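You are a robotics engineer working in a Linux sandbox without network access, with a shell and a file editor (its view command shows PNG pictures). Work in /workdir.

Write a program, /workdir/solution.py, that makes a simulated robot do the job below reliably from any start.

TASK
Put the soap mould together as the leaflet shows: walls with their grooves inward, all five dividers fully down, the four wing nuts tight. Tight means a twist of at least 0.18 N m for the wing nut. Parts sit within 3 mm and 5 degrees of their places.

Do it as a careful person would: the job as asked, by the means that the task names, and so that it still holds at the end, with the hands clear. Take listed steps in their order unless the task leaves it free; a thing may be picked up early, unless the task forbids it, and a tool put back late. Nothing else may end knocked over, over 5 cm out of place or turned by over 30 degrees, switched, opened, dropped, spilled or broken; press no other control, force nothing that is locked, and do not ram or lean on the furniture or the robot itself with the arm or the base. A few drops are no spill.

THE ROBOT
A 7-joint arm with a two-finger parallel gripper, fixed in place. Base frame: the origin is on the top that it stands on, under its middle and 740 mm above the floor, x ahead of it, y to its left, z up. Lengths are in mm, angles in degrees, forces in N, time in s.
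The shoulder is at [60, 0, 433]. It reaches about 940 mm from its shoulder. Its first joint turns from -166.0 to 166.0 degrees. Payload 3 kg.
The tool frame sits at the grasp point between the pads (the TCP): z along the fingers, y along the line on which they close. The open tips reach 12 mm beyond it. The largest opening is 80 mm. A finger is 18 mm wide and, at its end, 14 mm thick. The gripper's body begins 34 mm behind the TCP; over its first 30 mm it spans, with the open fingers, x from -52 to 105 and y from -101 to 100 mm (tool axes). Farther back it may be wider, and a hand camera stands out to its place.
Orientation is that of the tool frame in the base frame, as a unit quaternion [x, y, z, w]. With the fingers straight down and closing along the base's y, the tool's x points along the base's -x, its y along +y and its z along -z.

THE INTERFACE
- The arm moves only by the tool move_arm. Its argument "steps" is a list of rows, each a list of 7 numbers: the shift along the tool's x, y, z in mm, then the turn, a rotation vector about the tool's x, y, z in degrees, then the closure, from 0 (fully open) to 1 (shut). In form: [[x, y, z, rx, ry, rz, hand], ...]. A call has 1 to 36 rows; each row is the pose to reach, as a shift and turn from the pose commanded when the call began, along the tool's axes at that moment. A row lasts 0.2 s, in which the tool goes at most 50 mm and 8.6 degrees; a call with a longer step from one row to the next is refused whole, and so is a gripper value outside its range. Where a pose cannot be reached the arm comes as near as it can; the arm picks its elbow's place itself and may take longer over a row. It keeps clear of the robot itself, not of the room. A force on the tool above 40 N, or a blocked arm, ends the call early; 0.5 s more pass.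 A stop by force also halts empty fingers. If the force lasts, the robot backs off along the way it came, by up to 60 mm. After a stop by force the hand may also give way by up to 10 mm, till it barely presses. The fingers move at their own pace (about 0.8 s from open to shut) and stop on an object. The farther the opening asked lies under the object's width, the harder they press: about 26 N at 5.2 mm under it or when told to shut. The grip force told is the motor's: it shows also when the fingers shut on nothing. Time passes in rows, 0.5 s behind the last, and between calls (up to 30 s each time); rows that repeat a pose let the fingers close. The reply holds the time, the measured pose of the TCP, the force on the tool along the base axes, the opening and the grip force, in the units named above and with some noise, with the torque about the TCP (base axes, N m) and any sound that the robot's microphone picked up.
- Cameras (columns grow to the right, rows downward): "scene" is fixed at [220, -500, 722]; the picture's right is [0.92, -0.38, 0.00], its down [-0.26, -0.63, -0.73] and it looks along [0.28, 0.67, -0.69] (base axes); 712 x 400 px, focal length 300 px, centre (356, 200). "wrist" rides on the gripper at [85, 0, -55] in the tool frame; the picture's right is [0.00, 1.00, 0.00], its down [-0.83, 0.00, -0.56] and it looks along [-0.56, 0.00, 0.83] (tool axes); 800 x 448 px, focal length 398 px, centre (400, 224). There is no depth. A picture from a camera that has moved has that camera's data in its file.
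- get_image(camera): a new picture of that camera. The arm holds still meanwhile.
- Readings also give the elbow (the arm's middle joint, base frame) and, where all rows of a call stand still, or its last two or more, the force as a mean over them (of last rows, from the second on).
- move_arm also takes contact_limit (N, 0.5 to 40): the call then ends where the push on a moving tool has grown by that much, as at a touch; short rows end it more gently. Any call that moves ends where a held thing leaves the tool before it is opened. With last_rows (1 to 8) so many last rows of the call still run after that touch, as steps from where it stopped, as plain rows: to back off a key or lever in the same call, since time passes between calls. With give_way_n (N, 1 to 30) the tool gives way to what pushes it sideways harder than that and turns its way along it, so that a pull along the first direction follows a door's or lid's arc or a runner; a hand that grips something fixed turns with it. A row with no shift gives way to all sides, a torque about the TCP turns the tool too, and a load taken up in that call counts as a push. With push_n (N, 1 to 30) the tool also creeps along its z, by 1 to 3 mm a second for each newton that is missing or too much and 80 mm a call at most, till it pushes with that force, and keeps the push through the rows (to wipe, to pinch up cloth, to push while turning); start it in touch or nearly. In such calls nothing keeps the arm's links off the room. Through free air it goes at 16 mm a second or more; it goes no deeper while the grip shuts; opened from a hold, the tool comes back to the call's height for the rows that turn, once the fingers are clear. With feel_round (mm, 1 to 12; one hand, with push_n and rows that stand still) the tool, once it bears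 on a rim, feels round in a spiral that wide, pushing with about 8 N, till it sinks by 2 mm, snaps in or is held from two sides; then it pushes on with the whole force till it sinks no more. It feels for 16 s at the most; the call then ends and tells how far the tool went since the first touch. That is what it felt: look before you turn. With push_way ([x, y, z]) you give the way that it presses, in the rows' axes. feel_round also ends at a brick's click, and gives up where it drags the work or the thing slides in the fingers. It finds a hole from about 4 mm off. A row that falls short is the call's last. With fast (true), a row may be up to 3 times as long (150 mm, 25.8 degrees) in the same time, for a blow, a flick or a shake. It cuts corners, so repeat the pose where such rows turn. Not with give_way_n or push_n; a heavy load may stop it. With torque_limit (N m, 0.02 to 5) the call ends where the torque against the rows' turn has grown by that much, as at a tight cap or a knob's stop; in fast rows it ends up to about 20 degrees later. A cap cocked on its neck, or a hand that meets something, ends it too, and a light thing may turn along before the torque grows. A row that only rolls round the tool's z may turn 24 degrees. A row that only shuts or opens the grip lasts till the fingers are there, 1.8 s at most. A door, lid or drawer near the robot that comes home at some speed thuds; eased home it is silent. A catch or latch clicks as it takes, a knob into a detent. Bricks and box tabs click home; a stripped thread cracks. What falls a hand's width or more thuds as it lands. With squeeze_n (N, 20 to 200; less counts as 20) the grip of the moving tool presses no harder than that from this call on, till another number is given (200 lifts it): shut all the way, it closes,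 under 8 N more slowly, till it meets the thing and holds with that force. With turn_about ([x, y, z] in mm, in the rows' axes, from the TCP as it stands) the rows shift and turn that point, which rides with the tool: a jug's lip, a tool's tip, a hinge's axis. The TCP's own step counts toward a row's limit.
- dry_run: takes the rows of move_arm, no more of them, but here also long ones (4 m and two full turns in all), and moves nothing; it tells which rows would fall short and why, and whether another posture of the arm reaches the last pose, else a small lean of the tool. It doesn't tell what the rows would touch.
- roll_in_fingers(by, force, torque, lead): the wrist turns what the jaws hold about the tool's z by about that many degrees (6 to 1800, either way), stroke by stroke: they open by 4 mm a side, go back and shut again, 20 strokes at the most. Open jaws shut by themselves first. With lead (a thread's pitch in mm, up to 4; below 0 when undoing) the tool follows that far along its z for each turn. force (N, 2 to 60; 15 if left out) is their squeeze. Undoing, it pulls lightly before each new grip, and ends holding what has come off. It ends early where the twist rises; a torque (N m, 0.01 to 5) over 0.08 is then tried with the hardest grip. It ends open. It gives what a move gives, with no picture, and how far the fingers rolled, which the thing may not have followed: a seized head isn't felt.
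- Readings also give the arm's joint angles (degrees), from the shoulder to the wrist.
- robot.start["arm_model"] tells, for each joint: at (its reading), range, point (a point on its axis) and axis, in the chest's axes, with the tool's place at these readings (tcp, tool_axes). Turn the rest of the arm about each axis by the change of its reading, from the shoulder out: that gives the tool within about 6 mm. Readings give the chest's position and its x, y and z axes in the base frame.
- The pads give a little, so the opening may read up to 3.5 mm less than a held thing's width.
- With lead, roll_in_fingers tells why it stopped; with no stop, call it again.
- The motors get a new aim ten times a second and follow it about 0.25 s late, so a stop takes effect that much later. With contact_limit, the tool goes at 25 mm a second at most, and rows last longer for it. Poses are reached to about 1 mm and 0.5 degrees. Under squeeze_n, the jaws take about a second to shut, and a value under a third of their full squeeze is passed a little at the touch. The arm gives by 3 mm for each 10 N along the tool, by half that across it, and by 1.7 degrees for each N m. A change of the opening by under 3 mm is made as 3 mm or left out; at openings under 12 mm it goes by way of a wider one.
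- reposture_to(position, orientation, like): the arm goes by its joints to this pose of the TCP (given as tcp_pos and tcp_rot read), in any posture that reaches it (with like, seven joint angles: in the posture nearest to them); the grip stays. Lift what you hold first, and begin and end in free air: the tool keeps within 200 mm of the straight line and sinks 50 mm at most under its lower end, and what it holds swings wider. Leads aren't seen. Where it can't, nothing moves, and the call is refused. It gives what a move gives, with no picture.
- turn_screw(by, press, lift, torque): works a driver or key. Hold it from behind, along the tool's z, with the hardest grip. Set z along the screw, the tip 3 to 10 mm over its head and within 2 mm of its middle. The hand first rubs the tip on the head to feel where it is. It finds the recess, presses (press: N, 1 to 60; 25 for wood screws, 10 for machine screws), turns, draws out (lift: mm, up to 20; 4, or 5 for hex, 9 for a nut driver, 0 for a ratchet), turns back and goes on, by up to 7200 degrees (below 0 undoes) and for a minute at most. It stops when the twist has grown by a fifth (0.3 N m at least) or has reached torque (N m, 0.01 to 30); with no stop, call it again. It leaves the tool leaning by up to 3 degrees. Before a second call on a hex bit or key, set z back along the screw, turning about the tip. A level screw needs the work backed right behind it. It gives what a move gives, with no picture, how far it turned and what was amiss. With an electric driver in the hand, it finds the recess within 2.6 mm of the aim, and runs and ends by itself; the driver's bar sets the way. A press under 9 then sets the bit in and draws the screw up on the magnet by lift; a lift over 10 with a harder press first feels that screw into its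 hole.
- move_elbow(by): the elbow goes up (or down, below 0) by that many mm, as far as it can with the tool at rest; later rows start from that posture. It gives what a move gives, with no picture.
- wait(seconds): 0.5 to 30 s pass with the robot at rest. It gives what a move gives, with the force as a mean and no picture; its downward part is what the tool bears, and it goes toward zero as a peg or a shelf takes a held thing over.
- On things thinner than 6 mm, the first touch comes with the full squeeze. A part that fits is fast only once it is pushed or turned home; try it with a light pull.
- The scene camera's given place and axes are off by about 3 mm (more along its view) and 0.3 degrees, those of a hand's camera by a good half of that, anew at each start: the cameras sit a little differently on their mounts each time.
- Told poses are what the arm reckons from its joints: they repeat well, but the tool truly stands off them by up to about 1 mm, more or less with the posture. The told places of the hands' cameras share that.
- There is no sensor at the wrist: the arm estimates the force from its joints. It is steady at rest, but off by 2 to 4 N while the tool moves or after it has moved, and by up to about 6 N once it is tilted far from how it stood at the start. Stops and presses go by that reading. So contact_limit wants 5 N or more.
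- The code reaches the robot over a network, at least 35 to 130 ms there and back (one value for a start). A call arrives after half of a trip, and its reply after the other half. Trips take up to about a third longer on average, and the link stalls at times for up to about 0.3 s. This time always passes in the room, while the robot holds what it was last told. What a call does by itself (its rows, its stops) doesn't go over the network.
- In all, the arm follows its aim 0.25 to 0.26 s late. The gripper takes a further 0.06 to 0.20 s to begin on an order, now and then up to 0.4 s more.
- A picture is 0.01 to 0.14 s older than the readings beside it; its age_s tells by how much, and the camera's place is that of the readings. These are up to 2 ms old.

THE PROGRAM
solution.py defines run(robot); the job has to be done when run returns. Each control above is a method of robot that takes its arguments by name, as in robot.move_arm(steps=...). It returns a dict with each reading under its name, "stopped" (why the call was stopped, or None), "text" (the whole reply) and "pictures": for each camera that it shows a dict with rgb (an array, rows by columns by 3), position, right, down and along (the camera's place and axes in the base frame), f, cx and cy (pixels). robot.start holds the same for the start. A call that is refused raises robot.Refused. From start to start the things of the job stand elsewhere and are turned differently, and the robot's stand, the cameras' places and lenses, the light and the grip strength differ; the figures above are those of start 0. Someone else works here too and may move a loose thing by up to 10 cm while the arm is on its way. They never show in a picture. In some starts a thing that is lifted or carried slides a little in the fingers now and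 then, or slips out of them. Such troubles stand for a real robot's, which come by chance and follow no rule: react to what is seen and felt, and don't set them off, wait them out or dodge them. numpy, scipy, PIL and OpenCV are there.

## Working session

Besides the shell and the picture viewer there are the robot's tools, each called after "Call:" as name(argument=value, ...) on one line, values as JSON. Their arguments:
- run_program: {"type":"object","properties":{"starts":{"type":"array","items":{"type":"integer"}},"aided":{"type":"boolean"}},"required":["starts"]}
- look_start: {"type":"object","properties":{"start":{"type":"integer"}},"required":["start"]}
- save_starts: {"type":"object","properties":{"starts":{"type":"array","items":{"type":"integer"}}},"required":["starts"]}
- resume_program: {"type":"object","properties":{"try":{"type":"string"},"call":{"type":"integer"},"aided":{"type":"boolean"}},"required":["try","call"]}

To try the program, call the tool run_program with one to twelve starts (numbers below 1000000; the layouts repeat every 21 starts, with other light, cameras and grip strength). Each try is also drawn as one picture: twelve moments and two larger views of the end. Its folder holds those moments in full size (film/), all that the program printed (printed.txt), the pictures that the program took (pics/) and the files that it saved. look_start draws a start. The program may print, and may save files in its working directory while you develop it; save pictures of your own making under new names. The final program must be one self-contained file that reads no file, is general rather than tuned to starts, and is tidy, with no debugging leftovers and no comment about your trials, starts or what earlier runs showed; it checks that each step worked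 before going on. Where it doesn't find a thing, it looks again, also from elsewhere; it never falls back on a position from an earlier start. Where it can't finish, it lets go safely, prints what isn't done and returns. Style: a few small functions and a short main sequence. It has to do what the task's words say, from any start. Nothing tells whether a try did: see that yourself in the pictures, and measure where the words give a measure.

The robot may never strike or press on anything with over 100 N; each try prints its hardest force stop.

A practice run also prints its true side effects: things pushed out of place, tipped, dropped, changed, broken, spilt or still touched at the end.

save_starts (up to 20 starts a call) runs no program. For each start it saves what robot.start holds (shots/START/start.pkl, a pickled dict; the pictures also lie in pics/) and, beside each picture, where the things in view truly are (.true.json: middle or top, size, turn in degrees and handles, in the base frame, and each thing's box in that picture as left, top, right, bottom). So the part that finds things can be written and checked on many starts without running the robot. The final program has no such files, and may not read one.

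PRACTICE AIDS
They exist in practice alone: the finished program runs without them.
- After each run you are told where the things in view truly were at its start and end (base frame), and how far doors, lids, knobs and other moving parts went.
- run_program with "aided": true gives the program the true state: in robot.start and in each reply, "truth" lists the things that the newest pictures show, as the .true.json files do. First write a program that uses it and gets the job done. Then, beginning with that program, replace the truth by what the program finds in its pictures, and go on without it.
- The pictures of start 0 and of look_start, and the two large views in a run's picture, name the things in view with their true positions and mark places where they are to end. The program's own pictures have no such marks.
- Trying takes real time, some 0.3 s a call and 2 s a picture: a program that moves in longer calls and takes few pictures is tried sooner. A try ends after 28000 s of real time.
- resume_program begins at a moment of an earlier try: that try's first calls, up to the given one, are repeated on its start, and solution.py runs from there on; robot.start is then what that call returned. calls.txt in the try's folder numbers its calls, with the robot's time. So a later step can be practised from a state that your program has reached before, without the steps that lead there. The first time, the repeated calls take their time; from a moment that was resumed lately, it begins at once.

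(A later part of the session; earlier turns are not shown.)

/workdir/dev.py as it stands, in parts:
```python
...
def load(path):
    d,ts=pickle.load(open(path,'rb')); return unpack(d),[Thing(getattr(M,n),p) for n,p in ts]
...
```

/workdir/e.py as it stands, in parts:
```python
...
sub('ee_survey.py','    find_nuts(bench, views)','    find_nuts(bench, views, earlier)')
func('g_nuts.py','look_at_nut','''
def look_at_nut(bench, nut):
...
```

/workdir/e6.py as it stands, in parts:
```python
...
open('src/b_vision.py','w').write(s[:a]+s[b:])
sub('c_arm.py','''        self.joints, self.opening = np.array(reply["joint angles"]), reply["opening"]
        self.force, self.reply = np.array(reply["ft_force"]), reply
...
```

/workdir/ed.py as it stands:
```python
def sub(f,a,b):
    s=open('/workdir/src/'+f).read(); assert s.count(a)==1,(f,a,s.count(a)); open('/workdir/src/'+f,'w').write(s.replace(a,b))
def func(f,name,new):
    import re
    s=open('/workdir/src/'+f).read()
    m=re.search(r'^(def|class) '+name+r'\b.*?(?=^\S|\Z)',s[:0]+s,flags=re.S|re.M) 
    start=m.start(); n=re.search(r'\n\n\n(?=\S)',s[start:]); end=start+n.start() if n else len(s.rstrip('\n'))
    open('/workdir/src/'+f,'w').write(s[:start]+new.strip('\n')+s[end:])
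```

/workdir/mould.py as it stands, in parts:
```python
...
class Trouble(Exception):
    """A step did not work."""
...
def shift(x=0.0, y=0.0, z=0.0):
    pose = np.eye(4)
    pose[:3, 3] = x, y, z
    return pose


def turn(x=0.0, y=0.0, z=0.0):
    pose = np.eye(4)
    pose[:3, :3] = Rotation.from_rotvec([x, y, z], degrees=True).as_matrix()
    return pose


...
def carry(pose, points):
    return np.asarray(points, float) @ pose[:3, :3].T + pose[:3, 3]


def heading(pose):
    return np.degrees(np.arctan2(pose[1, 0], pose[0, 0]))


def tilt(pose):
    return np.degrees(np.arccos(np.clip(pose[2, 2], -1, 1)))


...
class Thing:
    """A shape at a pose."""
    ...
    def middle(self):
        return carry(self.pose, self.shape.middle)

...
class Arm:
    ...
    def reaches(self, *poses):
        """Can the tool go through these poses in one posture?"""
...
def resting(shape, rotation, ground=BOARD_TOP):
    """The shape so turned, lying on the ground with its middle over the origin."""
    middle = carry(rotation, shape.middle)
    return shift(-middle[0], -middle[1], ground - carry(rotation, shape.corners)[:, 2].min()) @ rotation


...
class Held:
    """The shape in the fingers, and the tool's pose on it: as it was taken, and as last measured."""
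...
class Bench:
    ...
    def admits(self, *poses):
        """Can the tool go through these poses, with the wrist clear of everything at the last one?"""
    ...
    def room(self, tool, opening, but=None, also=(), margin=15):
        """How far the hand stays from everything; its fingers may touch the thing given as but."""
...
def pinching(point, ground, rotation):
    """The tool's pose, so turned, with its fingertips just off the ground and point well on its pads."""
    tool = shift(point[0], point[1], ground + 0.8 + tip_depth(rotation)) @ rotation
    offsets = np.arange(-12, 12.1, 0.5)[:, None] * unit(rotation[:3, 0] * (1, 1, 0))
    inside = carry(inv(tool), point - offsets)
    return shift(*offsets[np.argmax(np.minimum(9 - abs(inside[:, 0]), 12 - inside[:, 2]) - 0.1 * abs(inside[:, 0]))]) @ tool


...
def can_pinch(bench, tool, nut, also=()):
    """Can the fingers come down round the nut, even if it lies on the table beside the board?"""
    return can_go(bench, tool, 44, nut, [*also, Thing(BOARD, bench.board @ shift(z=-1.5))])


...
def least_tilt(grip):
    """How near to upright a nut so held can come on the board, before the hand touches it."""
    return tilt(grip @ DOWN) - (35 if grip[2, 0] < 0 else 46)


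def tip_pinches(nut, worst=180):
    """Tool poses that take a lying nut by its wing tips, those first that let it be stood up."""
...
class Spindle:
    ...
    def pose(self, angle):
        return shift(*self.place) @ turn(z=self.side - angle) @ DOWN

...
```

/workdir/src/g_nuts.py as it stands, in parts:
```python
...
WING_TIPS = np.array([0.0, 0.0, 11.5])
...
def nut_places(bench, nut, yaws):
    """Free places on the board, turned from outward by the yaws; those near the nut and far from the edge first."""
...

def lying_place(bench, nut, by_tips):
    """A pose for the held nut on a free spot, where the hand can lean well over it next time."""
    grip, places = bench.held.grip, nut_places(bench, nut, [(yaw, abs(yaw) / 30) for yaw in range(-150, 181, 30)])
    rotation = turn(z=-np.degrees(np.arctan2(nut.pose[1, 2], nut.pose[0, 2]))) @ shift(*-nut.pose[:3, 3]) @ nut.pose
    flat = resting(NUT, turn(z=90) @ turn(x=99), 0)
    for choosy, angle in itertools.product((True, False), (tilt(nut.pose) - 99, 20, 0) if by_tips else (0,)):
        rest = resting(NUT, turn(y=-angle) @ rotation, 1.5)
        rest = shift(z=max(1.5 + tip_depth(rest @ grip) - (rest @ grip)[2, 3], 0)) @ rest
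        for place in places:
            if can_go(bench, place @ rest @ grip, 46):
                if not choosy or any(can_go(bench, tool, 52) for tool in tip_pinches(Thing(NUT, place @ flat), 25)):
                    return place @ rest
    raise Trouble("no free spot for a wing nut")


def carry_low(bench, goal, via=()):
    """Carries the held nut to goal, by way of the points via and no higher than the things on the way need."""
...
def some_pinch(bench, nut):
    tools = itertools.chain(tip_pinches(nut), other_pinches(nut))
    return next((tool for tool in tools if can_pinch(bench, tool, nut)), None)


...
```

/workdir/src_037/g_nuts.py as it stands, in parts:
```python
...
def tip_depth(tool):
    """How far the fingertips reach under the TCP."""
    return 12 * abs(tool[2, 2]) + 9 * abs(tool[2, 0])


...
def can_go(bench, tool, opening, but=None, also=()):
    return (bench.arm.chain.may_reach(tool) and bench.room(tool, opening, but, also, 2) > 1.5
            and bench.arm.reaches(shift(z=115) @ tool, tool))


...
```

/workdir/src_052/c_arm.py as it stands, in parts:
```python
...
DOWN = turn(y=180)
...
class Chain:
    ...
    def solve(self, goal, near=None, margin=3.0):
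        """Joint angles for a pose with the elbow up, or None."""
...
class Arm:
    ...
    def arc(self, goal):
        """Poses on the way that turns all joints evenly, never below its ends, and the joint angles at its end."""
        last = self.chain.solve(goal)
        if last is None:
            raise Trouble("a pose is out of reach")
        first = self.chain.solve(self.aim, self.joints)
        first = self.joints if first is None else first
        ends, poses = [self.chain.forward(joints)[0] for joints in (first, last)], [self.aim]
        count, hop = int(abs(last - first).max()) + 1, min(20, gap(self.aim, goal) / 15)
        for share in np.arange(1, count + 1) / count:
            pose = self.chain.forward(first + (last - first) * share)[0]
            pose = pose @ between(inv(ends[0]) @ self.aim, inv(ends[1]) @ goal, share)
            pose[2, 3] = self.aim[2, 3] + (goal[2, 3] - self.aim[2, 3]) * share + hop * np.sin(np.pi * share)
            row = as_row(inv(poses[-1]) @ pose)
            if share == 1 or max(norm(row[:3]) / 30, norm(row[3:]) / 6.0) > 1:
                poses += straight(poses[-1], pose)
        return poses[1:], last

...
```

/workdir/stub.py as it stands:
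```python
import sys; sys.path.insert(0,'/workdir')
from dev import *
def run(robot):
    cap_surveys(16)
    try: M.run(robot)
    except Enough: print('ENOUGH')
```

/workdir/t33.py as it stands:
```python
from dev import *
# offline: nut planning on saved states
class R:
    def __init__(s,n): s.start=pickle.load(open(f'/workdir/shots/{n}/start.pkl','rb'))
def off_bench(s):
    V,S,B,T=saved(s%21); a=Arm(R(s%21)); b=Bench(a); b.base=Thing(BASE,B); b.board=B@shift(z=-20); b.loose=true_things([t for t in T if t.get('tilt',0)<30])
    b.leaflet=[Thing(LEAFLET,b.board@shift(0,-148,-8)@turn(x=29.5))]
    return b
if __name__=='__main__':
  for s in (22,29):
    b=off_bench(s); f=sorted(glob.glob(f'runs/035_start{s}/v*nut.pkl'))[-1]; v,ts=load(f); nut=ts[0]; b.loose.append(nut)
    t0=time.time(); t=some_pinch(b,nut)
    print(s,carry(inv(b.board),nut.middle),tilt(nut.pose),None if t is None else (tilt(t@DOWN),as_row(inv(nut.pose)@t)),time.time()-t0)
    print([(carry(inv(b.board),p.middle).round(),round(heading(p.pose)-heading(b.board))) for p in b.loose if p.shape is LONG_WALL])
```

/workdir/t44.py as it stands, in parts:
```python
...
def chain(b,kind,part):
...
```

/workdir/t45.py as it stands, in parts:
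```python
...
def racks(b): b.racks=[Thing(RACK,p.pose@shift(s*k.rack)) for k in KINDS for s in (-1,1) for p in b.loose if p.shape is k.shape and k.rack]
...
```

```bash
cd /workdir; for s in 81 18 39 60; do echo == $s; grep -h "nut 0\|pick\|touch\|pinched\|set down\|TROUBLE\|NO PINCH" runs/053_start$s/log.txt | sed 's/np.float64//g; s/array//g' | awk '{printf "%s | ", substr($0,1,($1=="TROUBLE")?100:22)} END{print ""}' | cut -c1-1500; done
```

```text
== 81
[1] nut 0.40 (([-0.46, | [2] nut 0.56 (([0.67,  | pick 28.00 79.46 | touch -0.32 [-0.31 -0. | pinched 12.30 43.40 | set down 119.62 27.97  | [4] nut 0.62 (([ 3.5 , | pick 41.00 22.06 | touch -0.16 [-0.07 -0. | pinched 30.00 43.00 | set down 23.93 34.24 [ | [6] nut 0.60 (([-0.03, | [7] nut 0.54 (([ 0.43, | pick 34.00 38.51 | touch -0.48 [ 0.11  0. | pinched 30.30 43.10 | set down 39.96 44.27 [ | [9] nut 0.69 (([-4.19, | [10] nut 0.65 (([ 0.28 | pick 1.00 70.16 | touch -0.46 [0.64 1.01 | pinched 30.30 43.00 | set down 99.07 17.71 [ | [12] nut 0.62 (([ 0.15 | pick 1.00 82.64 | touch -0.36 [-0.79 -0. | pinched 30.30 42.80 | set down 99.07 18.75 [ | [14] nut 0.64 (([ 0.88 | pick 1.00 82.98 | touch -0.46 [ 0.07 -0. | pinched 30.30 43.10 | set down 99.07 18.95 [ | [16] nut 0.58 (([ 0.15 | pick 1.00 83.95 | touch -0.56 [ 0.22  0. | pinched 30.30 43.50 | set down 99.07 19.30 [ | [18] nut 0.60 (([ 1.17 | pick 1.00 82.67 | touch -0.36 [-0.68  0. | pinched 30.30 43.50 | set down 99.07 18.75 [ | [20] nut 0.63 (([ 1.35 | pick 41.00 22.97 | touch -0.16 [ 0.12 -0. | pinched 30.00 43.00 | set down 23.93 35.13 [ | [22] nut 0.65 (([-0.25 | [23] nut 0.61 (([ 1.17 | pick 0.00 63.77 | touch -0.30 [ 0.01  0. | pinched 27.00 42.90 | set down 99.25 0.14 [- | [25] nut 0.65 (([ 5.52 | pick 44.00 20.29 | touch -0.28 [-0.47  0. | pinched 30.00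 42.70 | set down 24.06 31.58 [ | [27] nut 0.67 (([-3.05 | 
== 18
[1] nut 0.39 (([-0.49, | [2] nut 0.51 (([0.27,  | pick 28.00 79.52 | touch -0.62 [ 0.31 -0. | pinched 12.20 26.50 | set down 119.28 28.26  | [4] nut 0.55 (([ 1.79, | pick 44.00 19.30 | touch -0.48 [-0.43  0. | pinched 30.40 25.70 | set down 19.95 35.42 [ | [6] nut 0.64 (([ 0.59, | [7] nut 0.60 (([ 0.02, | pick 1.00 72.97 | touch -0.96 [-0.61 -0. | pinched 30.40 26.40 | set down 99.05 19.83 [ | [9] nut 0.59 (([-1.58, | pick 44.00 19.27 | touch -0.58 [-0.14  0. | pinched 30.40 26.10 | set down 23.95 31.62 [ | [11] nut 0.61 (([ 0.45 | [12] nut 0.60 (([-0.   | pick 1.00 69.26 | touch -0.86 [ 0.11 -0. | pinched 30.70 25.90 | set down 99.05 16.71 [ | [14] nut 0.53 (([-0.46 | pick 1.00 82.28 | touch -0.66 [ 0.54  0. | pinched 30.70 25.60 | set down 99.05 18.73 [ | [16] nut 0.56 (([ 0.43 | pick 1.00 83.95 | touch -0.56 [-0.36  0. | pinched 30.70 26.30 | set down 99.05 19.19 [ | [18] nut 0.61 (([ 0.56 | pick 1.00 82.93 | touch -0.66 [ 0.55  0. | pinched 30.40 26.30 | set down 99.05 18.90 [ | [20] nut 0.56 (([ 0.14 | pick 1.00 83.23 | touch -0.76 [-0.34  0. | pinched 30.70 26.00 | set down 99.05 19.13 [ | [22] nut 0.58 (([ 0.68 | pick 1.00 82.96 | touch -0.46 [ 0.01  0. | pinched 30.70 25.90 | set down 99.05 18.60 [ | [24] nut 0.57 (([ 0.14 | pick 1.00 83.40 | touch -0.56 [-0.33  0. | pinched 30.70 26.00 | set down 99.05 19.36 [ | TROUBLE stand_nuts a wing nut does not stand up 652.00 [599.5 394.2 139.2] 46.50 | [26] nut 0.54 (([-0.17 | pick 1.00 82.73 | touch -0.56 [-0.87  0. | pinche
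== 39
[1] nut 0.40 (([-0.04, | [2] nut 0.51 (([-0.37, | pick 28.00 79.95 | touch 0.08 [-0.45 -0.2 | pinched 12.00 43.50 | set down 119.93 27.68  | TROUBLE stand_nuts the arm was stopped: stopped in row 15: the held thing left the tool; the command | [4] nut 0.58 (([ 0.08, | pick 34.00 39.23 | touch 0.12 [ 0.1   0.1 | pinched 30.20 43.00 | set down 39.94 44.90 [ | [6] nut 0.64 (([ 0.66, | [7] nut 0.58 (([-0.01, | pick 1.00 70.13 | touch 0.04 [ 0.88  0.6 | pinched 30.50 42.80 | set down 99.06 17.54 [ | [9] nut 0.56 (([ 0.81, | pick 1.00 82.84 | touch 0.04 [-0.11 -0.1 | pinched 30.50 43.10 | set down 99.06 18.97 [ | [11] nut 0.59 (([ 1.53 | pick 41.00 22.68 | touch -0.16 [-0.23 -0. | pinched 30.00 42.80 | set down 23.94 34.76 [ | [13] nut 0.66 (([-0.22 | [14] nut 0.56 (([-0.06 | pick 0.00 52.12 | touch 0.10 [-0.15 -0.6 | pinched 13.00 42.90 | set down 98.55 0.32 [- | [16] nut 0.61 (([ 1.39 | pick 34.00 19.64 | touch -0.08 [ 0.1   0. | pinched 30.00 42.50 | set down 19.96 45.28 [ | [18] nut 0.68 (([-1.79 | [19] nut 0.60 (([ 0.47 | pick 0.00 64.02 | touch 0.10 [ 0.79  0.4 | pinched 27.50 43.00 | set down 99.25 0.14 [- | [21] nut 0.60 (([ 4.99 | pick 44.00 20.44 | touch -0.08 [ 0.02  0. | pinched 30.00 42.60 | set down 28.05 27.91 [ | [23] nut 0.59 (([-3.55 | 
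== 60
[1] nut 0.40 (([0.43,  | [2] nut 0.55 (([-0.29, | pick 28.00 78.36 | touch 0.48 [ 0.53  0.0 | pinched 12.10 39.10 | set down 118.84 27.94  | [4] nut 0.50 (([ 1.93, | pick 47.00 34.32 | touch 0.23 [-0.04 -0.2 | pinched 30.40 39.20 | set down 35.96 34.30 [ | [6] nut 0.66 (([-0.45, | [7] nut 0.60 (([-0.1 , | pick 34.00 38.80 | touch 0.02 [-0.78  0.1 | pinched 30.40 39.70 | set down 39.97 44.41 [ | [9] nut 0.68 (([-3.55, | [10] nut 0.56 (([-0.16 | pick 1.00 68.90 | touch 0.74 [-0.15 -0.1 | pinched 30.40 38.90 | set down 99.04 16.50 [ | [12] nut 0.64 (([-1.35 | pick 41.00 22.21 | touch 0.14 [-0.36 -0.1 | pinched 30.10 38.80 | set down 23.97 34.13 [ | TROUBLE stand_nuts a pose is out of reach 344.50 [598.9 399.   44.1] 30.10 | [14] nut 0.65 (([ 0.14 | pick 41.00 22.53 | touch 0.04 [-0.03 -0.1 | pinched 30.00 38.80 | set down 23.96 34.67 [ | [16] nut 0.65 (([-0.16 | [17] nut 0.63 (([ 0.76 | pick 0.00 63.93 | touch 0.40 [-0.13 -0.0 | pinched 27.60 38.70 | set down 99.37 0.12 [- | [19] nut 0.64 (([ 3.55 | pick 44.00 19.94 | touch 0.12 [ 0.5   0.7 | pinched 30.10 39.20 | set down 23.97 31.63 [ | [21] nut 0.64 (([-1.12 | 
```

```bash
cd /workdir; grep "set down" runs/053_start18/log.txt | cut -c1-70 | tail -14; cat > t69.py <<'E'
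from t45 import *
np.set_printoptions(precision=1)
b=off_bench(81); racks(b)
for k in (14,16,18,20):
    v,ts=load(glob.glob(f'runs/053_start18/v{k:03d}_nut.pkl')[0]); nut=ts[0]
    b.loose=[t for t in b.loose if t.shape is not NUT]+[nut]
    print(k,carry(inv(b.board),nut.pose[:3,3]),tilt(nut.pose),heading(nut.pose))
    print('   ',[(round(tilt(t@DOWN)),round(least_tilt(inv(nut.pose)@t)),round(b.room(t,44,nut),1),b.arm.reaches(shift(z=115)@t,t),b.admits(shift(z=115)@t,t),can_pinch(b,t,nut)) for t in tip_pinches(nut,41)])
E
python t69.py | sed 's/np.float64//g; s/np.True_/T/g; s/np.False_/F/g; s/True/T/g; s/False/F/g'
```

```text
set down 19.95 35.42 [-175.    167.91    3.86]
set down 99.05 19.83 [-25.   141.6    9.47]
set down 23.95 31.62 [-250.    168.46    4.31]
set down 99.05 16.71 [ 50.   141.6    9.44]
set down 99.05 18.73 [ 50.   141.6    9.11]
set down 99.05 19.19 [ 50.   141.6    9.01]
set down 99.05 18.90 [ 50.   141.6    9.06]
set down 99.05 19.13 [ 50.   141.6    9.54]
set down 99.05 18.60 [ 50.   141.6    8.49]
set down 99.05 19.36 [ 50.   141.6    9.08]
set down 99.05 18.81 [ 50.   141.6    8.81]
set down 28.03 30.69 [146.54 178.     4.74]
set down 99.05 1.55 [-75.   141.6    8.35]
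set down 23.96 44.99 [ -1.73 182.99   4.31]
14 [ 49.5 144.    8.2] 116.28328732634495 -179.66786165601778
    [(47, 34, (2.8), F, F, F), (34, 36, (2.5), F, F, F), (44, 37, (6.2), F, F, F), (31, 39, (7.9), F, F, F), (41, 40, (9.6), T, T, T)]
16 [ 50.6 143.7   8.7] 117.94630130313014 -178.227199980311
    [(47, 36, (2.8), F, F, F), (34, 38, (2.5), F, F, F), (44, 39, (6.2), F, F, F), (31, 41, (7.9), F, F, F)]
18 [ 50.6 143.4   8.7] 116.93491243219903 -179.25358195573497
    [(47, 35, (2.8), F, F, F), (34, 37, (2.5), F, F, F), (44, 38, (6.2), F, F, F), (31, 40, (7.9), F, F, F), (41, 41, (9.6), T, T, T)]
20 [ 50.2 143.4   8.6] 117.23395224267328 -178.69674118949155
    [(47, 35, (2.8), F, F, F), (34, 37, (2.5), F, F, F), (44, 38, (6.2), F, F, F), (31, 40, (7.9), F, F, F)]
```

```bash
cd /workdir; python - <<'E'
from ed import *
func('g_nuts.py','lying_place','''
def lying_place(bench, nut, by_tips):
    """A pose for the held nut on a free spot, where the hand can lean well over it next time, however it comes to rest."""
    grip, places = bench.held.grip, nut_places(bench, nut, [(yaw, abs(yaw) / 30) for yaw in range(-150, 181, 30)])
    rotation = turn(z=-np.degrees(np.arctan2(nut.pose[1, 2], nut.pose[0, 2]))) @ shift(*-nut.pose[:3, 3]) @ nut.pose
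    outcomes = [(resting(NUT, turn(z=90) @ turn(x=angle), 0), worst) for angle, worst in ((99, 25), (117, 38))]
    for count, angle in itertools.product((2, 1, 0), (tilt(nut.pose) - 99, 20, 0) if by_tips else (0,)):
        rest = resting(NUT, turn(y=-angle) @ rotation, 1.5)
        rest = shift(z=max(1.5 + tip_depth(rest @ grip) - (rest @ grip)[2, 3], 0)) @ rest
        for place in places:
            if can_go(bench, place @ rest @ grip, 46) and all(
                    any(can_go(bench, tool, 52) for tool in tip_pinches(Thing(NUT, place @ outcome), worst))
                    for outcome, worst in outcomes[:count]):
                return place @ rest
    raise Trouble("no free spot for a wing nut")
''')
sub('c_arm.py','''        last = self.chain.solve(goal)
''','''        last = self.chain.solve(goal)
        last = self.chain.solve(goal, self.chain.solve(shift(z=95) @ goal)) if last is None else last
''')
E
cat > t70.py <<'E'
from t45 import *
np.set_printoptions(precision=0)
for s in range(21):
  o=[]
  for built in (0,1):
    b=off_bench(s); racks(b)
    if built: b.loose=[]; b.seated=[(k.shape,q) for k in KINDS for q in k.seats]
    nut=Thing(NUT,shift(z=-8)@b.board@shift(50,144)@turn(z=180)@resting(NUT,turn(x=117)))
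    tool=pinching(carry(nut.pose,WING_TIPS),8,turn(z=heading(nut.pose)+90)@DOWN); b.held=Held(NUT,inv(nut.pose)@tool)
    t0=time.time(); p=lying_place(b,nut,True); dt=time.time()-t0
    n2=Thing(NUT,shift(*p[:2,3],0)@turn(z=heading(p))@turn(z=180*(p[2,1]<0))@resting(NUT,turn(x=117))); b.loose=b.loose+[n2]; t=some_pinch(b,n2)
    o.append((carry(inv(b.board),p[:3,3])[:2],round(heading(p)-heading(b.board)),round(dt),round(least_tilt(inv(n2.pose)@t))))
  print(s,o,flush=True)
E
python t70.py | sed 's/array//g'
```

```text
0 [(([ 50., 142.]), 180, 0, 35), (([ 50., 157.]), 180, 0, 35)]
1 [(([ 50., 142.]), 180, 0, 35), (([ 50., 157.]), 180, 0, 35)]
2 [(([ 50., 142.]), 180, 0, 35), (([ 50., 157.]), 180, 0, 35)]
3 [(([ 50., 142.]), 180, 0, 35), (([ 50., 157.]), 180, 0, 35)]
4 [(([ 50., 142.]), -180, 0, 35), (([ 50., 157.]), -180, 0, 35)]
5 [(([ 50., 142.]), 180, 0, 35), (([ 50., 157.]), 180, 0, 35)]
6 [(([ 50., 142.]), 180, 0, 35), (([ 50., 157.]), 180, 0, 35)]
7 [(([ 50., 142.]), 180, 0, 35), (([ 50., 157.]), 180, 0, 35)]
8 [(([ 50., 142.]), 180, 0, 35), (([ 50., 157.]), 180, 0, 35)]
9 [(([ 50., 142.]), 180, 0, 35), (([ 50., 157.]), 180, 0, 35)]
10 [(([ 50., 142.]), 180, 0, 35), (([ 50., 157.]), 180, 0, 35)]
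11 [(([ 50., 142.]), 180, 0, 35), (([ 50., 157.]), 180, 0, 35)]
12 [(([ 50., 142.]), 180, 0, 35), (([ 50., 157.]), 180, 0, 35)]
13 [(([ 50., 142.]), 180, 0, 35), (([ 50., 157.]), 180, 0, 35)]
14 [(([ 50., 142.]), 180, 0, 35), (([ 50., 157.]), 180, 0, 35)]
15 [(([ 50., 142.]), 180, 0, 35), (([ 50., 157.]), 180, 0, 35)]
16 [(([ 50., 142.]), 180, 0, 35), (([ 50., 157.]), 180, 0, 35)]
17 [(([ 50., 142.]), 180, 0, 35), (([ 50., 157.]), 180, 0, 35)]
18 [(([ 25., 142.]), 180, 0, 35), (([  0., 157.]), 180, 0, 35)]
19 [(([ 50., 142.]), 180, 0, 35), (([ 50., 157.]), 180, 0, 35)]
20 [(([ 50., 142.]), 180, 0, 35), (([ 50., 157.]), 180, 0, 35)]
```

```bash
cd /workdir; python - <<'E'
from ed import *
sub('g_nuts.py','''    rotation = turn(z=-np.degrees(np.arctan2(nut.pose[1, 2]''','''    places = [place for place in places if norm(place[:2, 3] - nut.middle[:2]) > 20]
    rotation = turn(z=-np.degrees(np.arctan2(nut.pose[1, 2]''')
sub('g_nuts.py','"""A pose for the held nut on a free spot, where the hand can lean well over it next time, however it comes to rest."""','"""A pose for the held nut on another spot, where the hand can lean well over it however it comes to rest."""')
E
python -c "import dev"; python build.py; cp stub.py solution.py; rm -rf src_054; cp -r src src_054
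```

```text
2024 lines; over 125: []
```

Call:
run_program(starts=[86,87,88,89,90,91,92,93,94,95,96,97])

```text
start 86: the program ran to its end; ended at 2159 s after 1039 calls; force stops 0; side effects: none; picture: runs/054_start86/film.png
truly, at the start (base frame, mm): long wall middle [900.0, 5.0, 13.0], turned 79.0 degrees; end wall middle [245.0, -137.0, 31.0], turned 180.0 degrees; long wall middle [776.0, -34.0, 31.0], turned -83.0 degrees; end wall middle [245.0, -185.0, 31.0], turned 180.0 degrees; long divider middle [718.0, -75.0, 39.0], turned -90.0 degrees; long divider middle [673.0, -75.0, 39.0], turned -90.0 degrees; cross divider middle [245.0, -89.0, 39.0], turned 180.0 degrees; cross divider middle [245.0, -44.0, 39.0], turned 180.0 degrees; cross divider middle [245.0, 1.0, 39.0], turned 180.0 degrees; wing nut middle [510.0, 75.0, 14.0], turned 83.0 degrees; wing nut middle [707.0, 71.0, 13.0], turned -121.0 degrees; wing nut middle [640.0, 77.0, 13.0], turned 102.0 degrees; wing nut middle [439.0, 34.0, 13.0], turned -115.0 degrees; mould base middle [500.0, -105.0, 48.0], turned 180.0 degrees; soap mould board middle [500.0, -50.0, 10.0], turned 180.0 degrees; leaflet middle [503.0, -412.0, 133.0], turned -178.0 degrees
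truly, at the end (base frame, mm): long wall middle [504.0, -35.0, 50.0], turned 180.0 degrees; end wall middle [603.0, -108.0, 51.0], turned 90.0 degrees; long wall middle [503.0, -178.0, 50.0], turned -1.0 degrees; end wall middle [405.0, -105.0, 51.0], turned -90.0 degrees; long divider middle [505.0, -85.0, 59.0], turned 179.0 degrees; long divider middle [505.0, -128.0, 59.0], turned 179.0 degrees; cross divider middle [504.0, -106.0, 59.0], turned -90.0 degrees; cross divider middle [552.0, -107.0, 59.0], turned -90.0 degrees; cross divider middle [456.0, -106.0, 59.0], turned -90.0 degrees; wing nut middle [390.0, -179.0, 81.0], turned -7.0 degrees; wing nut middle [614.0, -182.0, 81.0], turned 0.0 degrees; wing nut middle [616.0, -34.0, 81.0], turned 23.0 degrees; wing nut middle [392.0, -31.0, 81.0], turned 15.0 degrees; mould base middle [503.0, -106.0, 48.0], turned 179.0 degrees; soap mould board middle [501.0, -49.0, 10.0], turned -180.0 degrees; leaflet middle [503.0, -412.0, 133.0], turned -178.0 degrees
The mould is together.

start 87: the program ran to its end; ended at 2279 s after 1053 calls; force stops 0; side effects: none; picture: runs/054_start87/film.png
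truly, at the start (base frame, mm): long wall middle [789.0, -449.0, 29.0], turned 83.0 degrees; end wall middle [289.0, -58.0, 31.0], turned 135.0 degrees; long wall middle [636.0, -442.0, 31.0], turned -135.0 degrees; end wall middle [255.0, -92.0, 31.0], turned 135.0 degrees; long divider middle [667.0, -349.0, 39.0], turned -135.0 degrees; long divider middle [635.0, -317.0, 39.0], turned -135.0 degrees; cross divider middle [322.0, -24.0, 39.0], turned 135.0 degrees; cross divider middle [354.0, 8.0, 39.0], turned 135.0 degrees; cross divider middle [386.0, 40.0, 39.0], turned 135.0 degrees; wing nut middle [702.0, -210.0, 14.0], turned 178.0 degrees; wing nut middle [504.0, -71.0, 13.0], turned -42.0 degrees; wing nut middle [769.0, -282.0, 13.0], turned -119.0 degrees; leaflet middle [277.0, -438.0, 133.0], turned 126.0 degrees; mould base middle [491.0, -216.0, 48.0], turned 135.0 degrees; soap mould board middle [530.0, -177.0, 10.0], turned 135.0 degrees
truly, at the end (base frame, mm): long wall middle [546.0, -168.0, 50.0], turned 134.0 degrees; end wall middle [562.0, -289.0, 51.0], turned 44.0 degrees; long wall middle [443.0, -269.0, 50.0], turned -46.0 degrees; end wall middle [425.0, -148.0, 51.0], turned -135.0 degrees; long divider middle [509.0, -205.0, 59.0], turned 134.0 degrees; long divider middle [479.0, -234.0, 59.0], turned 134.0 degrees; cross divider middle [494.0, -219.0, 59.0], turned 44.0 degrees; cross divider middle [528.0, -253.0, 59.0], turned 44.0 degrees; cross divider middle [461.0, -185.0, 59.0], turned 44.0 degrees; wing nut middle [469.0, -86.0, 81.0], turned 6.0 degrees; wing nut middle [363.0, -189.0, 81.0], turned -19.0 degrees; wing nut middle [519.0, -350.0, 81.0], turned 160.0 degrees; wing nut middle [625.0, -247.0, 81.0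], turned -10.0 degrees; mould base middle [494.0, -218.0, 48.0], turned 134.0 degrees; soap mould board middle [531.0, -177.0, 10.0], turned 135.0 degrees; leaflet middle [277.0, -438.0, 133.0], turned 126.0 degrees
The mould is together.

start 88: the program ran to its end; ended at 2064 s after 989 calls; force stops 0; side effects: none; picture: runs/054_start88/film.png
truly, at the start (base frame, mm): long wall middle [699.0, 568.0, 31.0], turned -23.0 degrees; end wall middle [341.0, 76.0, 31.0], turned -135.0 degrees; long wall middle [668.0, 491.0, 31.0], turned -45.0 degrees; end wall middle [375.0, 42.0, 31.0], turned -135.0 degrees; long divider middle [632.0, 455.0, 39.0], turned -45.0 degrees; long divider middle [600.0, 423.0, 39.0], turned -45.0 degrees; cross divider middle [307.0, 110.0, 39.0], turned -135.0 degrees; cross divider middle [275.0, 142.0, 39.0], turned -135.0 degrees; cross divider middle [243.0, 174.0, 39.0], turned -135.0 degrees; wing nut middle [518.0, 552.0, 14.0], turned 110.0 degrees; wing nut middle [424.0, 451.0, 14.0], turned -58.0 degrees; wing nut middle [332.0, 300.0, 13.0], turned 60.0 degrees; wing nut middle [373.0, 421.0, 13.0], turned 17.0 degrees
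truly, at the end (base frame, mm): long wall middle [447.0, 330.0, 50.0], turned -136.0 degrees; end wall middle [568.0, 347.0, 51.0], turned 134.0 degrees; long wall middle [547.0, 226.0, 50.0], turned 44.0 degrees; end wall middle [426.0, 209.0, 51.0], turned -46.0 degrees; long divider middle [482.0, 294.0, 59.0], turned -136.0 degrees; long divider middle [512.0, 263.0, 59.0], turned -136.0 degrees; cross divider middle [497.0, 279.0, 59.0], turned -46.0 degrees; cross divider middle [531.0, 312.0, 59.0], turned -46.0 degrees; cross divider middle [463.0, 245.0, 59.0], turned -46.0 degrees; wing nut middle [525.0, 409.0, 81.0], turned 52.0 degrees; wing nut middle [364.0, 253.0, 81.0], turned -124.0 degrees; wing nut middle [467.0, 147.0, 81.0], turned 28.0 degrees; wing nut middle [628.0, 303.0, 81.0], turned 47.0 degrees; mould base middle [496.0, 278.0, 48.0], turned -136.0 degrees; leaflet middle [671.0, 46.0, 133.0], turned -150.0 degrees; soap mould board middle [461.0, 319.0, 10.0], turned -135.0 degrees
The mould is together.

start 89: the program ran to its end; ended at 2242 s after 1060 calls; force stops 0; side effects: none; picture: runs/054_start89/film.png
truly, at the start (base frame, mm): long wall middle [909.0, -79.0, 31.0], turned 71.0 degrees; end wall middle [295.0, -87.0, 31.0], turned 180.0 degrees; long wall middle [820.0, -25.0, 31.0], turned -90.0 degrees; end wall middle [295.0, -135.0, 31.0], turned 180.0 degrees; long divider middle [768.0, -25.0, 39.0], turned -90.0 degrees; long divider middle [723.0, -25.0, 39.0], turned -90.0 degrees; cross divider middle [295.0, -39.0, 39.0], turned 180.0 degrees; cross divider middle [295.0, 6.0, 39.0], turned -180.0 degrees; cross divider middle [295.0, 51.0, 39.0], turned -180.0 degrees; wing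 nut middle [714.0, 139.0, 14.0], turned 131.0 degrees; wing nut middle [652.0, 108.0, 14.0], turned 75.0 degrees; wing nut middle [555.0, 110.0, 13.0], turned 92.0 degrees; wing nut middle [419.0, 103.0, 13.0], turned -52.0 degrees; soap mould board middle [550.0, 0.0, 10.0], turned -180.0 degrees
truly, at the end (base frame, mm): long wall middle [555.0, 17.0, 50.0], turned 179.0 degrees; end wall middle [653.0, -56.0, 51.0], turned 89.0 degrees; long wall middle [553.0, -127.0, 50.0], turned -1.0 degrees; end wall middle [455.0, -54.0, 51.0], turned -90.0 degrees; long divider middle [555.0, -33.0, 59.0], turned 179.0 degrees; long divider middle [554.0, -77.0, 59.0], turned 179.0 degrees; cross divider middle [506.0, -55.0, 59.0], turned 89.0 degrees; cross divider middle [554.0, -55.0, 59.0], turned -91.0 degrees; cross divider middle [602.0, -56.0, 59.0], turned -91.0 degrees; wing nut middle [664.0, -130.0, 81.0], turned 4.0 degrees; wing nut middle [440.0, -127.0, 81.0], turned 0.0 degrees; wing nut middle [666.0, 18.0, 81.0], turned 18.0 degrees; wing nut middle [442.0, 21.0, 81.0], turned 13.0 degrees; mould base middle [553.0, -55.0, 48.0], turned 179.0 degrees; soap mould board middle [551.0, 0.0, 10.0], turned -180.0 degrees; leaflet middle [590.0, -373.0, 133.0], turned 172.0 degrees
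The mould is together.

start 90: the program ran to its end; ended at 1681 s after 831 calls; force stops 0; side effects: none; picture: runs/054_start90/film.png
truly, at the start (base frame, mm): long wall middle [909.0, -41.0, 31.0], turned -73.0 degrees; end wall middle [295.0, -87.0, 31.0], turned 180.0 degrees; long wall middle [820.0, -25.0, 31.0], turned -90.0 degrees; end wall middle [295.0, -135.0, 31.0], turned 180.0 degrees; long divider middle [768.0, -25.0, 39.0], turned -90.0 degrees; long divider middle [723.0, -25.0, 39.0], turned -90.0 degrees; cross divider middle [295.0, -39.0, 39.0], turned 180.0 degrees; cross divider middle [295.0, 6.0, 39.0], turned -180.0 degrees; cross divider middle [295.0, 51.0, 39.0], turned -180.0 degrees; wing nut middle [518.0, 176.0, 6.0], turned 178.0 degrees; wing nut middle [651.0, 134.0, 14.0], turned -56.0 degrees; wing nut middle [428.0, 126.0, 13.0], turned -48.0 degrees; wing nut middle [528.0, 66.0, 13.0], turned 36.0 degrees; soap mould board middle [550.0, 0.0, 10.0], turned -180.0 degrees; mould base middle [550.0, -55.0, 48.0], turned 180.0 degrees
truly, at the end (base frame, mm): long wall middle [553.0, 16.0, 50.0], turned -179.0 degrees; end wall middle [653.0, -54.0, 51.0], turned 91.0 degrees; long wall middle [555.0, -128.0, 50.0], turned 1.0 degrees; end wall middle [456.0, -58.0, 51.0], turned -89.0 degrees; long divider middle [554.0, -34.0, 59.0], turned -179.0 degrees; long divider middle [555.0, -78.0, 59.0], turned -179.0 degrees; cross divider middle [554.0, -56.0, 59.0], turned -89.0 degrees; cross divider middle [602.0, -55.0, 59.0], turned -89.0 degrees; cross divider middle [506.0, -57.0, 59.0], turned -89.0 degrees; wing nut middle [442.0, -132.0, 81.0], turned -171.0 degrees; wing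 nut middle [664.0, 20.0, 81.0], turned -153.0 degrees; wing nut middle [440.0, 16.0, 81.0], turned -151.0 degrees; wing nut middle [666.0, -128.0, 81.0], turned 16.0 degrees; mould base middle [553.0, -56.0, 48.0], turned -179.0 degrees; leaflet middle [591.0, -343.0, 133.0], turned 165.0 degrees; soap mould board middle [551.0, 0.0, 10.0], turned -180.0 degrees
The mould is together.

start 91: the program ran to its end; ended at 1841 s after 864 calls; force stops 0; side effects: none; picture: runs/054_start91/film.png
truly, at the start (base frame, mm): long wall middle [875.0, 225.0, 31.0], turned -90.0 degrees; end wall middle [295.0, 163.0, 31.0], turned -180.0 degrees; long wall middle [820.0, 225.0, 31.0], turned -90.0 degrees; end wall middle [295.0, 115.0, 31.0], turned -180.0 degrees; long divider middle [768.0, 225.0, 39.0], turned -90.0 degrees; long divider middle [723.0, 225.0, 39.0], turned -90.0 degrees; cross divider middle [295.0, 211.0, 39.0], turned 180.0 degrees; cross divider middle [295.0, 256.0, 39.0], turned -180.0 degrees; cross divider middle [295.0, 301.0, 39.0], turned -180.0 degrees; wing nut middle [483.0, 388.0, 14.0], turned 18.0 degrees; wing nut middle [566.0, 339.0, 14.0], turned 104.0 degrees; wing nut middle [582.0, 407.0, 12.0], turned -115.0 degrees; wing nut middle [549.0, 398.0, 13.0], turned 80.0 degrees
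truly, at the end (base frame, mm): long wall middle [556.0, 268.0, 51.0], turned 179.0 degrees; end wall middle [653.0, 195.0, 51.0], turned 89.0 degrees; long wall middle [553.0, 124.0, 50.0], turned -1.0 degrees; long divider middle [555.0, 218.0, 59.0], turned 179.0 degrees; cross divider middle [555.0, 197.0, 59.0], turned -91.0 degrees; cross divider middle [602.0, 195.0, 59.0], turned -91.0 degrees; wing nut middle [667.0, 268.0, 81.0], turned -142.0 degrees; wing nut middle [583.0, 407.0, 12.0], turned -114.0 degrees; wing nut middle [440.0, 124.0, 81.0], turned 40.0 degrees; soap mould board middle [551.0, 251.0, 10.0], turned -180.0 degrees; mould base middle [554.0, 196.0, 48.0], turned 179.0 degrees
Not done: 1 of the wing nuts (a wing nut is missing or out of reach).

start 92: the program ran to its end; ended at 1668 s after 848 calls; force stops 0; side effects: none; picture: runs/054_start92/film.png
truly, at the start (base frame, mm): long wall middle [853.0, 245.0, 31.0], turned 104.0 degrees; end wall middle [245.0, 163.0, 31.0], turned 180.0 degrees; long wall middle [770.0, 225.0, 31.0], turned -90.0 degrees; end wall middle [245.0, 115.0, 31.0], turned 180.0 degrees; long divider middle [718.0, 225.0, 39.0], turned -90.0 degrees; long divider middle [673.0, 225.0, 39.0], turned -90.0 degrees; cross divider middle [245.0, 211.0, 39.0], turned 180.0 degrees; cross divider middle [245.0, 256.0, 39.0], turned -180.0 degrees; cross divider middle [245.0, 301.0, 39.0], turned -180.0 degrees; wing nut middle [397.0, 369.0, 14.0], turned -162.0 degrees; wing nut middle [600.0, 319.0, 14.0], turned 161.0 degrees; wing nut middle [386.0, 323.0, 13.0], turned 32.0 degrees; wing nut middle [517.0, 391.0, 13.0], turned -177.0 degrees; leaflet middle [507.0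, -79.0, 133.0], turned 170.0 degrees; mould base middle [500.0, 195.0, 48.0], turned 180.0 degrees
truly, at the end (base frame, mm): long wall middle [505.0, 267.0, 50.0], turned 179.0 degrees; end wall middle [602.0, 194.0, 51.0], turned 90.0 degrees; long wall middle [503.0, 123.0, 50.0], turned -1.0 degrees; end wall middle [405.0, 196.0, 51.0], turned -90.0 degrees; long divider middle [504.0, 216.0, 59.0], turned 179.0 degrees; long divider middle [504.0, 173.0, 59.0], turned 179.0 degrees; cross divider middle [504.0, 195.0, 59.0], turned -91.0 degrees; cross divider middle [552.0, 194.0, 59.0], turned -90.0 degrees; cross divider middle [456.0, 195.0, 59.0], turned -91.0 degrees; wing nut middle [392.0, 270.0, 81.0], turned 65.0 degrees; wing nut middle [616.0, 268.0, 81.0], turned 52.0 degrees; wing nut middle [615.0, 120.0, 81.0], turned -141.0 degrees; wing nut middle [391.0, 122.0, 81.0], turned 53.0 degrees; mould base middle [503.0, 195.0, 48.0], turned 179.0 degrees; soap mould board middle [501.0, 250.0, 10.0], turned -180.0 degrees; leaflet middle [507.0, -79.0, 133.0], turned 170.0 degrees
The mould is together.

start 93: the program ran to its end; ended at 1740 s after 874 calls; force stops 0; side effects: none; picture: runs/054_start93/film.png
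truly, at the start (base frame, mm): long wall middle [825.0, 318.0, 31.0], turned 98.0 degrees; end wall middle [245.0, 163.0, 31.0], turned 180.0 degrees; long wall middle [770.0, 225.0, 31.0], turned -90.0 degrees; end wall middle [245.0, 115.0, 31.0], turned 180.0 degrees; long divider middle [718.0, 225.0, 39.0], turned -90.0 degrees; long divider middle [673.0, 225.0, 39.0], turned -90.0 degrees; cross divider middle [245.0, 211.0, 39.0], turned 180.0 degrees; cross divider middle [245.0, 256.0, 39.0], turned -180.0 degrees; cross divider middle [245.0, 301.0, 39.0], turned -180.0 degrees; wing nut middle [484.0, 418.0, 7.0], turned 10.0 degrees; wing nut middle [360.0, 403.0, 14.0], turned 46.0 degrees; wing nut middle [619.0, 344.0, 13.0], turned 108.0 degrees; wing nut middle [471.0, 331.0, 13.0], turned -115.0 degrees; soap mould board middle [500.0, 250.0, 10.0], turned -180.0 degrees; mould base middle [500.0, 195.0, 48.0], turned 180.0 degrees
truly, at the end (base frame, mm): long wall middle [506.0, 267.0, 50.0], turned 180.0 degrees; end wall middle [604.0, 194.0, 51.0], turned 90.0 degrees; long wall middle [504.0, 123.0, 50.0], turned -1.0 degrees; end wall middle [407.0, 196.0, 51.0], turned -90.0 degrees; long divider middle [505.0, 216.0, 59.0], turned 179.0 degrees; long divider middle [505.0, 173.0, 59.0], turned 180.0 degrees; cross divider middle [505.0, 195.0, 59.0], turned -91.0 degrees; cross divider middle [553.0, 195.0, 59.0], turned -90.0 degrees; cross divider middle [457.0, 195.0, 59.0], turned -90.0 degrees; wing nut middle [393.0, 270.0, 81.0], turned -112.0 degrees; wing nut middle [392.0, 122.0, 81.0], turned 36.0 degrees; wing nut middle [617.0, 268.0, 81.0], turned 56.0 degrees; wing nut middle [616.0, 120.0, 81.0], turned -148.0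 degrees; mould base middle [504.0, 195.0, 48.0], turned 180.0 degrees; soap mould board middle [501.0, 250.0, 10.0], turned -180.0 degrees; leaflet middle [440.0, -87.0, 133.0], turned -179.0 degrees
The mould is together.

start 94: the program ran to its end; ended at 1649 s after 810 calls; force stops 0; side effects: none; picture: runs/054_start94/film.png
truly, at the start (base frame, mm): long wall middle [850.0, 244.0, 31.0], turned -84.0 degrees; end wall middle [245.0, 163.0, 31.0], turned 180.0 degrees; long wall middle [770.0, 225.0, 31.0], turned -90.0 degrees; end wall middle [245.0, 115.0, 31.0], turned 180.0 degrees; long divider middle [718.0, 225.0, 39.0], turned -90.0 degrees; long divider middle [673.0, 225.0, 39.0], turned -90.0 degrees; cross divider middle [245.0, 211.0, 39.0], turned 180.0 degrees; cross divider middle [245.0, 256.0, 39.0], turned -180.0 degrees; cross divider middle [245.0, 301.0, 39.0], turned -180.0 degrees; wing nut middle [463.0, 400.0, 14.0], turned 2.0 degrees; wing nut middle [485.0, 312.0, 14.0], turned 11.0 degrees; wing nut middle [627.0, 380.0, 13.0], turned -46.0 degrees; wing nut middle [563.0, 402.0, 13.0], turned -166.0 degrees; mould base middle [500.0, 195.0, 48.0], turned 180.0 degrees; soap mould board middle [500.0, 250.0, 10.0], turned -180.0 degrees; leaflet middle [479.0, -141.0, 133.0], turned 173.0 degrees
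truly, at the end (base frame, mm): long wall middle [506.0, 269.0, 50.0], turned 179.0 degrees; end wall middle [604.0, 195.0, 51.0], turned 89.0 degrees; long wall middle [503.0, 126.0, 50.0], turned -1.0 degrees; end wall middle [406.0, 200.0, 51.0], turned -91.0 degrees; long divider middle [505.0, 219.0, 59.0], turned 179.0 degrees; long divider middle [504.0, 176.0, 59.0], turned 179.0 degrees; cross divider middle [505.0, 198.0, 59.0], turned -91.0 degrees; cross divider middle [553.0, 197.0, 59.0], turned -91.0 degrees; cross divider middle [457.0, 199.0, 59.0], turned -91.0 degrees; wing nut middle [393.0, 273.0, 81.0], turned -112.0 degrees; wing nut middle [615.0, 121.0, 81.0], turned 35.0 degrees; wing nut middle [617.0, 269.0, 81.0], turned -135.0 degrees; wing nut middle [391.0, 126.0, 81.0], turned 45.0 degrees; mould base middle [504.0, 197.0, 48.0], turned 179.0 degrees; soap mould board middle [501.0, 251.0, 10.0], turned -180.0 degrees; leaflet middle [479.0, -141.0, 133.0], turned 173.0 degrees
The mould is together.

start 95: the program ran to its end; ended at 1857 s after 901 calls; force stops 0; side effects: none; picture: runs/054_start95/film.png
truly, at the start (base frame, mm): long wall middle [825.0, 225.0, 31.0], turned -90.0 degrees; end wall middle [245.0, 163.0, 31.0], turned -180.0 degrees; long wall middle [770.0, 225.0, 31.0], turned -90.0 degrees; end wall middle [245.0, 115.0, 31.0], turned -180.0 degrees; long divider middle [718.0, 225.0, 39.0], turned -90.0 degrees; long divider middle [673.0, 225.0, 39.0], turned -90.0 degrees; cross divider middle [245.0, 211.0, 39.0], turned 180.0 degrees; cross divider middle [245.0, 256.0, 39.0], turned -180.0 degrees; cross divider middle [245.0, 301.0, 39.0], turned -180.0 degrees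; wing nut middle [422.0, 358.0, 14.0], turned -96.0 degrees; wing nut middle [479.0, 379.0, 14.0], turned 109.0 degrees; wing nut middle [608.0, 354.0, 13.0], turned 1.0 degrees; wing nut middle [298.0, 402.0, 13.0], turned -123.0 degrees; leaflet middle [542.0, -54.0, 133.0], turned -174.0 degrees; mould base middle [500.0, 195.0, 48.0], turned 180.0 degrees; soap mould board middle [500.0, 250.0, 10.0], turned -180.0 degrees
truly, at the end (base frame, mm): long wall middle [508.0, 271.0, 50.0], turned -179.0 degrees; end wall middle [607.0, 200.0, 51.0], turned 91.0 degrees; long wall middle [509.0, 127.0, 50.0], turned 0.0 degrees; end wall middle [410.0, 197.0, 51.0], turned -89.0 degrees; long divider middle [509.0, 220.0, 59.0], turned -179.0 degrees; long divider middle [510.0, 177.0, 59.0], turned -179.0 degrees; cross divider middle [509.0, 199.0, 59.0], turned -89.0 degrees; cross divider middle [557.0, 199.0, 59.0], turned -90.0 degrees; cross divider middle [461.0, 199.0, 59.0], turned -89.0 degrees; wing nut middle [396.0, 272.0, 81.0], turned 64.0 degrees; wing nut middle [621.0, 126.0, 81.0], turned -147.0 degrees; wing nut middle [620.0, 274.0, 81.0], turned 43.0 degrees; wing nut middle [397.0, 124.0, 81.0], turned 36.0 degrees; mould base middle [508.0, 199.0, 48.0], turned -180.0 degrees; soap mould board middle [501.0, 251.0, 10.0], turned -180.0 degrees; leaflet middle [542.0, -54.0, 133.0], turned -174.0 degrees
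The mould is together.

start 96: the program ran to its end; ended at 1715 s after 838 calls; force stops 1, the hardest at 40 N; side effects: none; picture: runs/054_start96/film.png
truly, at the start (base frame, mm): long wall middle [875.0, 175.0, 31.0], turned -90.0 degrees; end wall middle [295.0, 113.0, 31.0], turned 180.0 degrees; long wall middle [824.0, 197.0, 31.0], turned 90.0 degrees; end wall middle [295.0, 65.0, 31.0], turned 180.0 degrees; long divider middle [768.0, 175.0, 39.0], turned -90.0 degrees; long divider middle [723.0, 175.0, 39.0], turned -90.0 degrees; cross divider middle [295.0, 161.0, 39.0], turned 180.0 degrees; cross divider middle [295.0, 206.0, 39.0], turned -180.0 degrees; cross divider middle [295.0, 251.0, 39.0], turned -180.0 degrees; wing nut middle [776.0, 321.0, 14.0], turned -11.0 degrees; wing nut middle [419.0, 326.0, 14.0], turned 147.0 degrees; wing nut middle [510.0, 296.0, 13.0], turned 97.0 degrees; wing nut middle [623.0, 326.0, 13.0], turned -62.0 degrees; mould base middle [550.0, 145.0, 48.0], turned 180.0 degrees; soap mould board middle [550.0, 200.0, 10.0], turned -180.0 degrees; leaflet middle [487.0, -133.0, 133.0], turned -176.0 degrees
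truly, at the end (base frame, mm): long wall middle [545.0, 202.0, 50.0], turned -169.0 degrees; end wall middle [655.0, 152.0, 51.0], turned 102.0 degrees; long wall middle [574.0, 61.0, 50.0], turned 12.0 degrees; end wall middle [462.0, 112.0, 51.0], turned -78.0 degrees; long divider middle [554.0, 153.0, 59.0], turned -168.0 degrees; long divider middle [562.0, 111.0, 59.0], turned -168.0 degrees; cross divider middle [559.0, 131.0, 59.0], turned -78.0 degrees; cross divider middle [606.0, 142.0, 59.0], turned -78.0 degrees; cross divider middle [512.0, 122.0, 59.0], turned -78.0 degrees; wing nut middle [653.0, 227.0, 81.0], turned 51.0 degrees; wing nut middle [683.0, 82.0, 81.0], turned 42.0 degrees; wing nut middle [464.0, 36.0, 81.0], turned 45.0 degrees; wing nut middle [434.0, 181.0, 81.0], turned 23.0 degrees; mould base middle [558.0, 131.0, 48.0], turned -168.0 degrees; soap mould board middle [551.0, 201.0, 10.0], turned -180.0 degrees; leaflet middle [487.0, -133.0, 133.0], turned -176.0 degrees
The mould is together.

start 97: the program ran to its end; ended at 1675 s after 799 calls; force stops 0; side effects: none; picture: runs/054_start97/film.png
truly, at the start (base frame, mm): long wall middle [857.0, 196.0, 31.0], turned -73.0 degrees; end wall middle [245.0, 163.0, 31.0], turned 180.0 degrees; long wall middle [770.0, 225.0, 31.0], turned -90.0 degrees; end wall middle [245.0, 115.0, 31.0], turned 180.0 degrees; long divider middle [718.0, 225.0, 39.0], turned -90.0 degrees; long divider middle [673.0, 225.0, 39.0], turned -90.0 degrees; cross divider middle [245.0, 211.0, 39.0], turned 180.0 degrees; cross divider middle [245.0, 256.0, 39.0], turned -180.0 degrees; cross divider middle [245.0, 301.0, 39.0], turned -180.0 degrees; wing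 nut middle [528.0, 344.0, 14.0], turned -94.0 degrees; wing nut middle [402.0, 388.0, 14.0], turned 80.0 degrees; wing nut middle [579.0, 397.0, 13.0], turned -43.0 degrees; wing nut middle [526.0, 392.0, 13.0], turned 177.0 degrees; soap mould board middle [500.0, 250.0, 10.0], turned -180.0 degrees; mould base middle [500.0, 195.0, 48.0], turned 180.0 degrees
truly, at the end (base frame, mm): long wall middle [504.0, 266.0, 50.0], turned 179.0 degrees; end wall middle [602.0, 193.0, 51.0], turned 89.0 degrees; long wall middle [502.0, 122.0, 50.0], turned -1.0 degrees; end wall middle [404.0, 195.0, 51.0], turned -90.0 degrees; long divider middle [503.0, 216.0, 59.0], turned 179.0 degrees; long divider middle [503.0, 172.0, 59.0], turned 179.0 degrees; cross divider middle [503.0, 194.0, 59.0], turned -91.0 degrees; cross divider middle [551.0, 194.0, 59.0], turned -91.0 degrees; cross divider middle [455.0, 195.0, 59.0], turned -91.0 degrees; wing nut middle [613.0, 119.0, 81.0], turned 31.0 degrees; wing nut middle [615.0, 267.0, 81.0], turned -135.0 degrees; wing nut middle [389.0, 122.0, 81.0], turned 40.0 degrees; wing nut middle [391.0, 270.0, 81.0], turned 64.0 degrees; mould base middle [502.0, 194.0, 48.0], turned 179.0 degrees; soap mould board middle [501.0, 251.0, 10.0], turned -180.0 degrees; leaflet middle [452.0, -83.0, 133.0], turned 173.0 degrees
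The mould is together.
```

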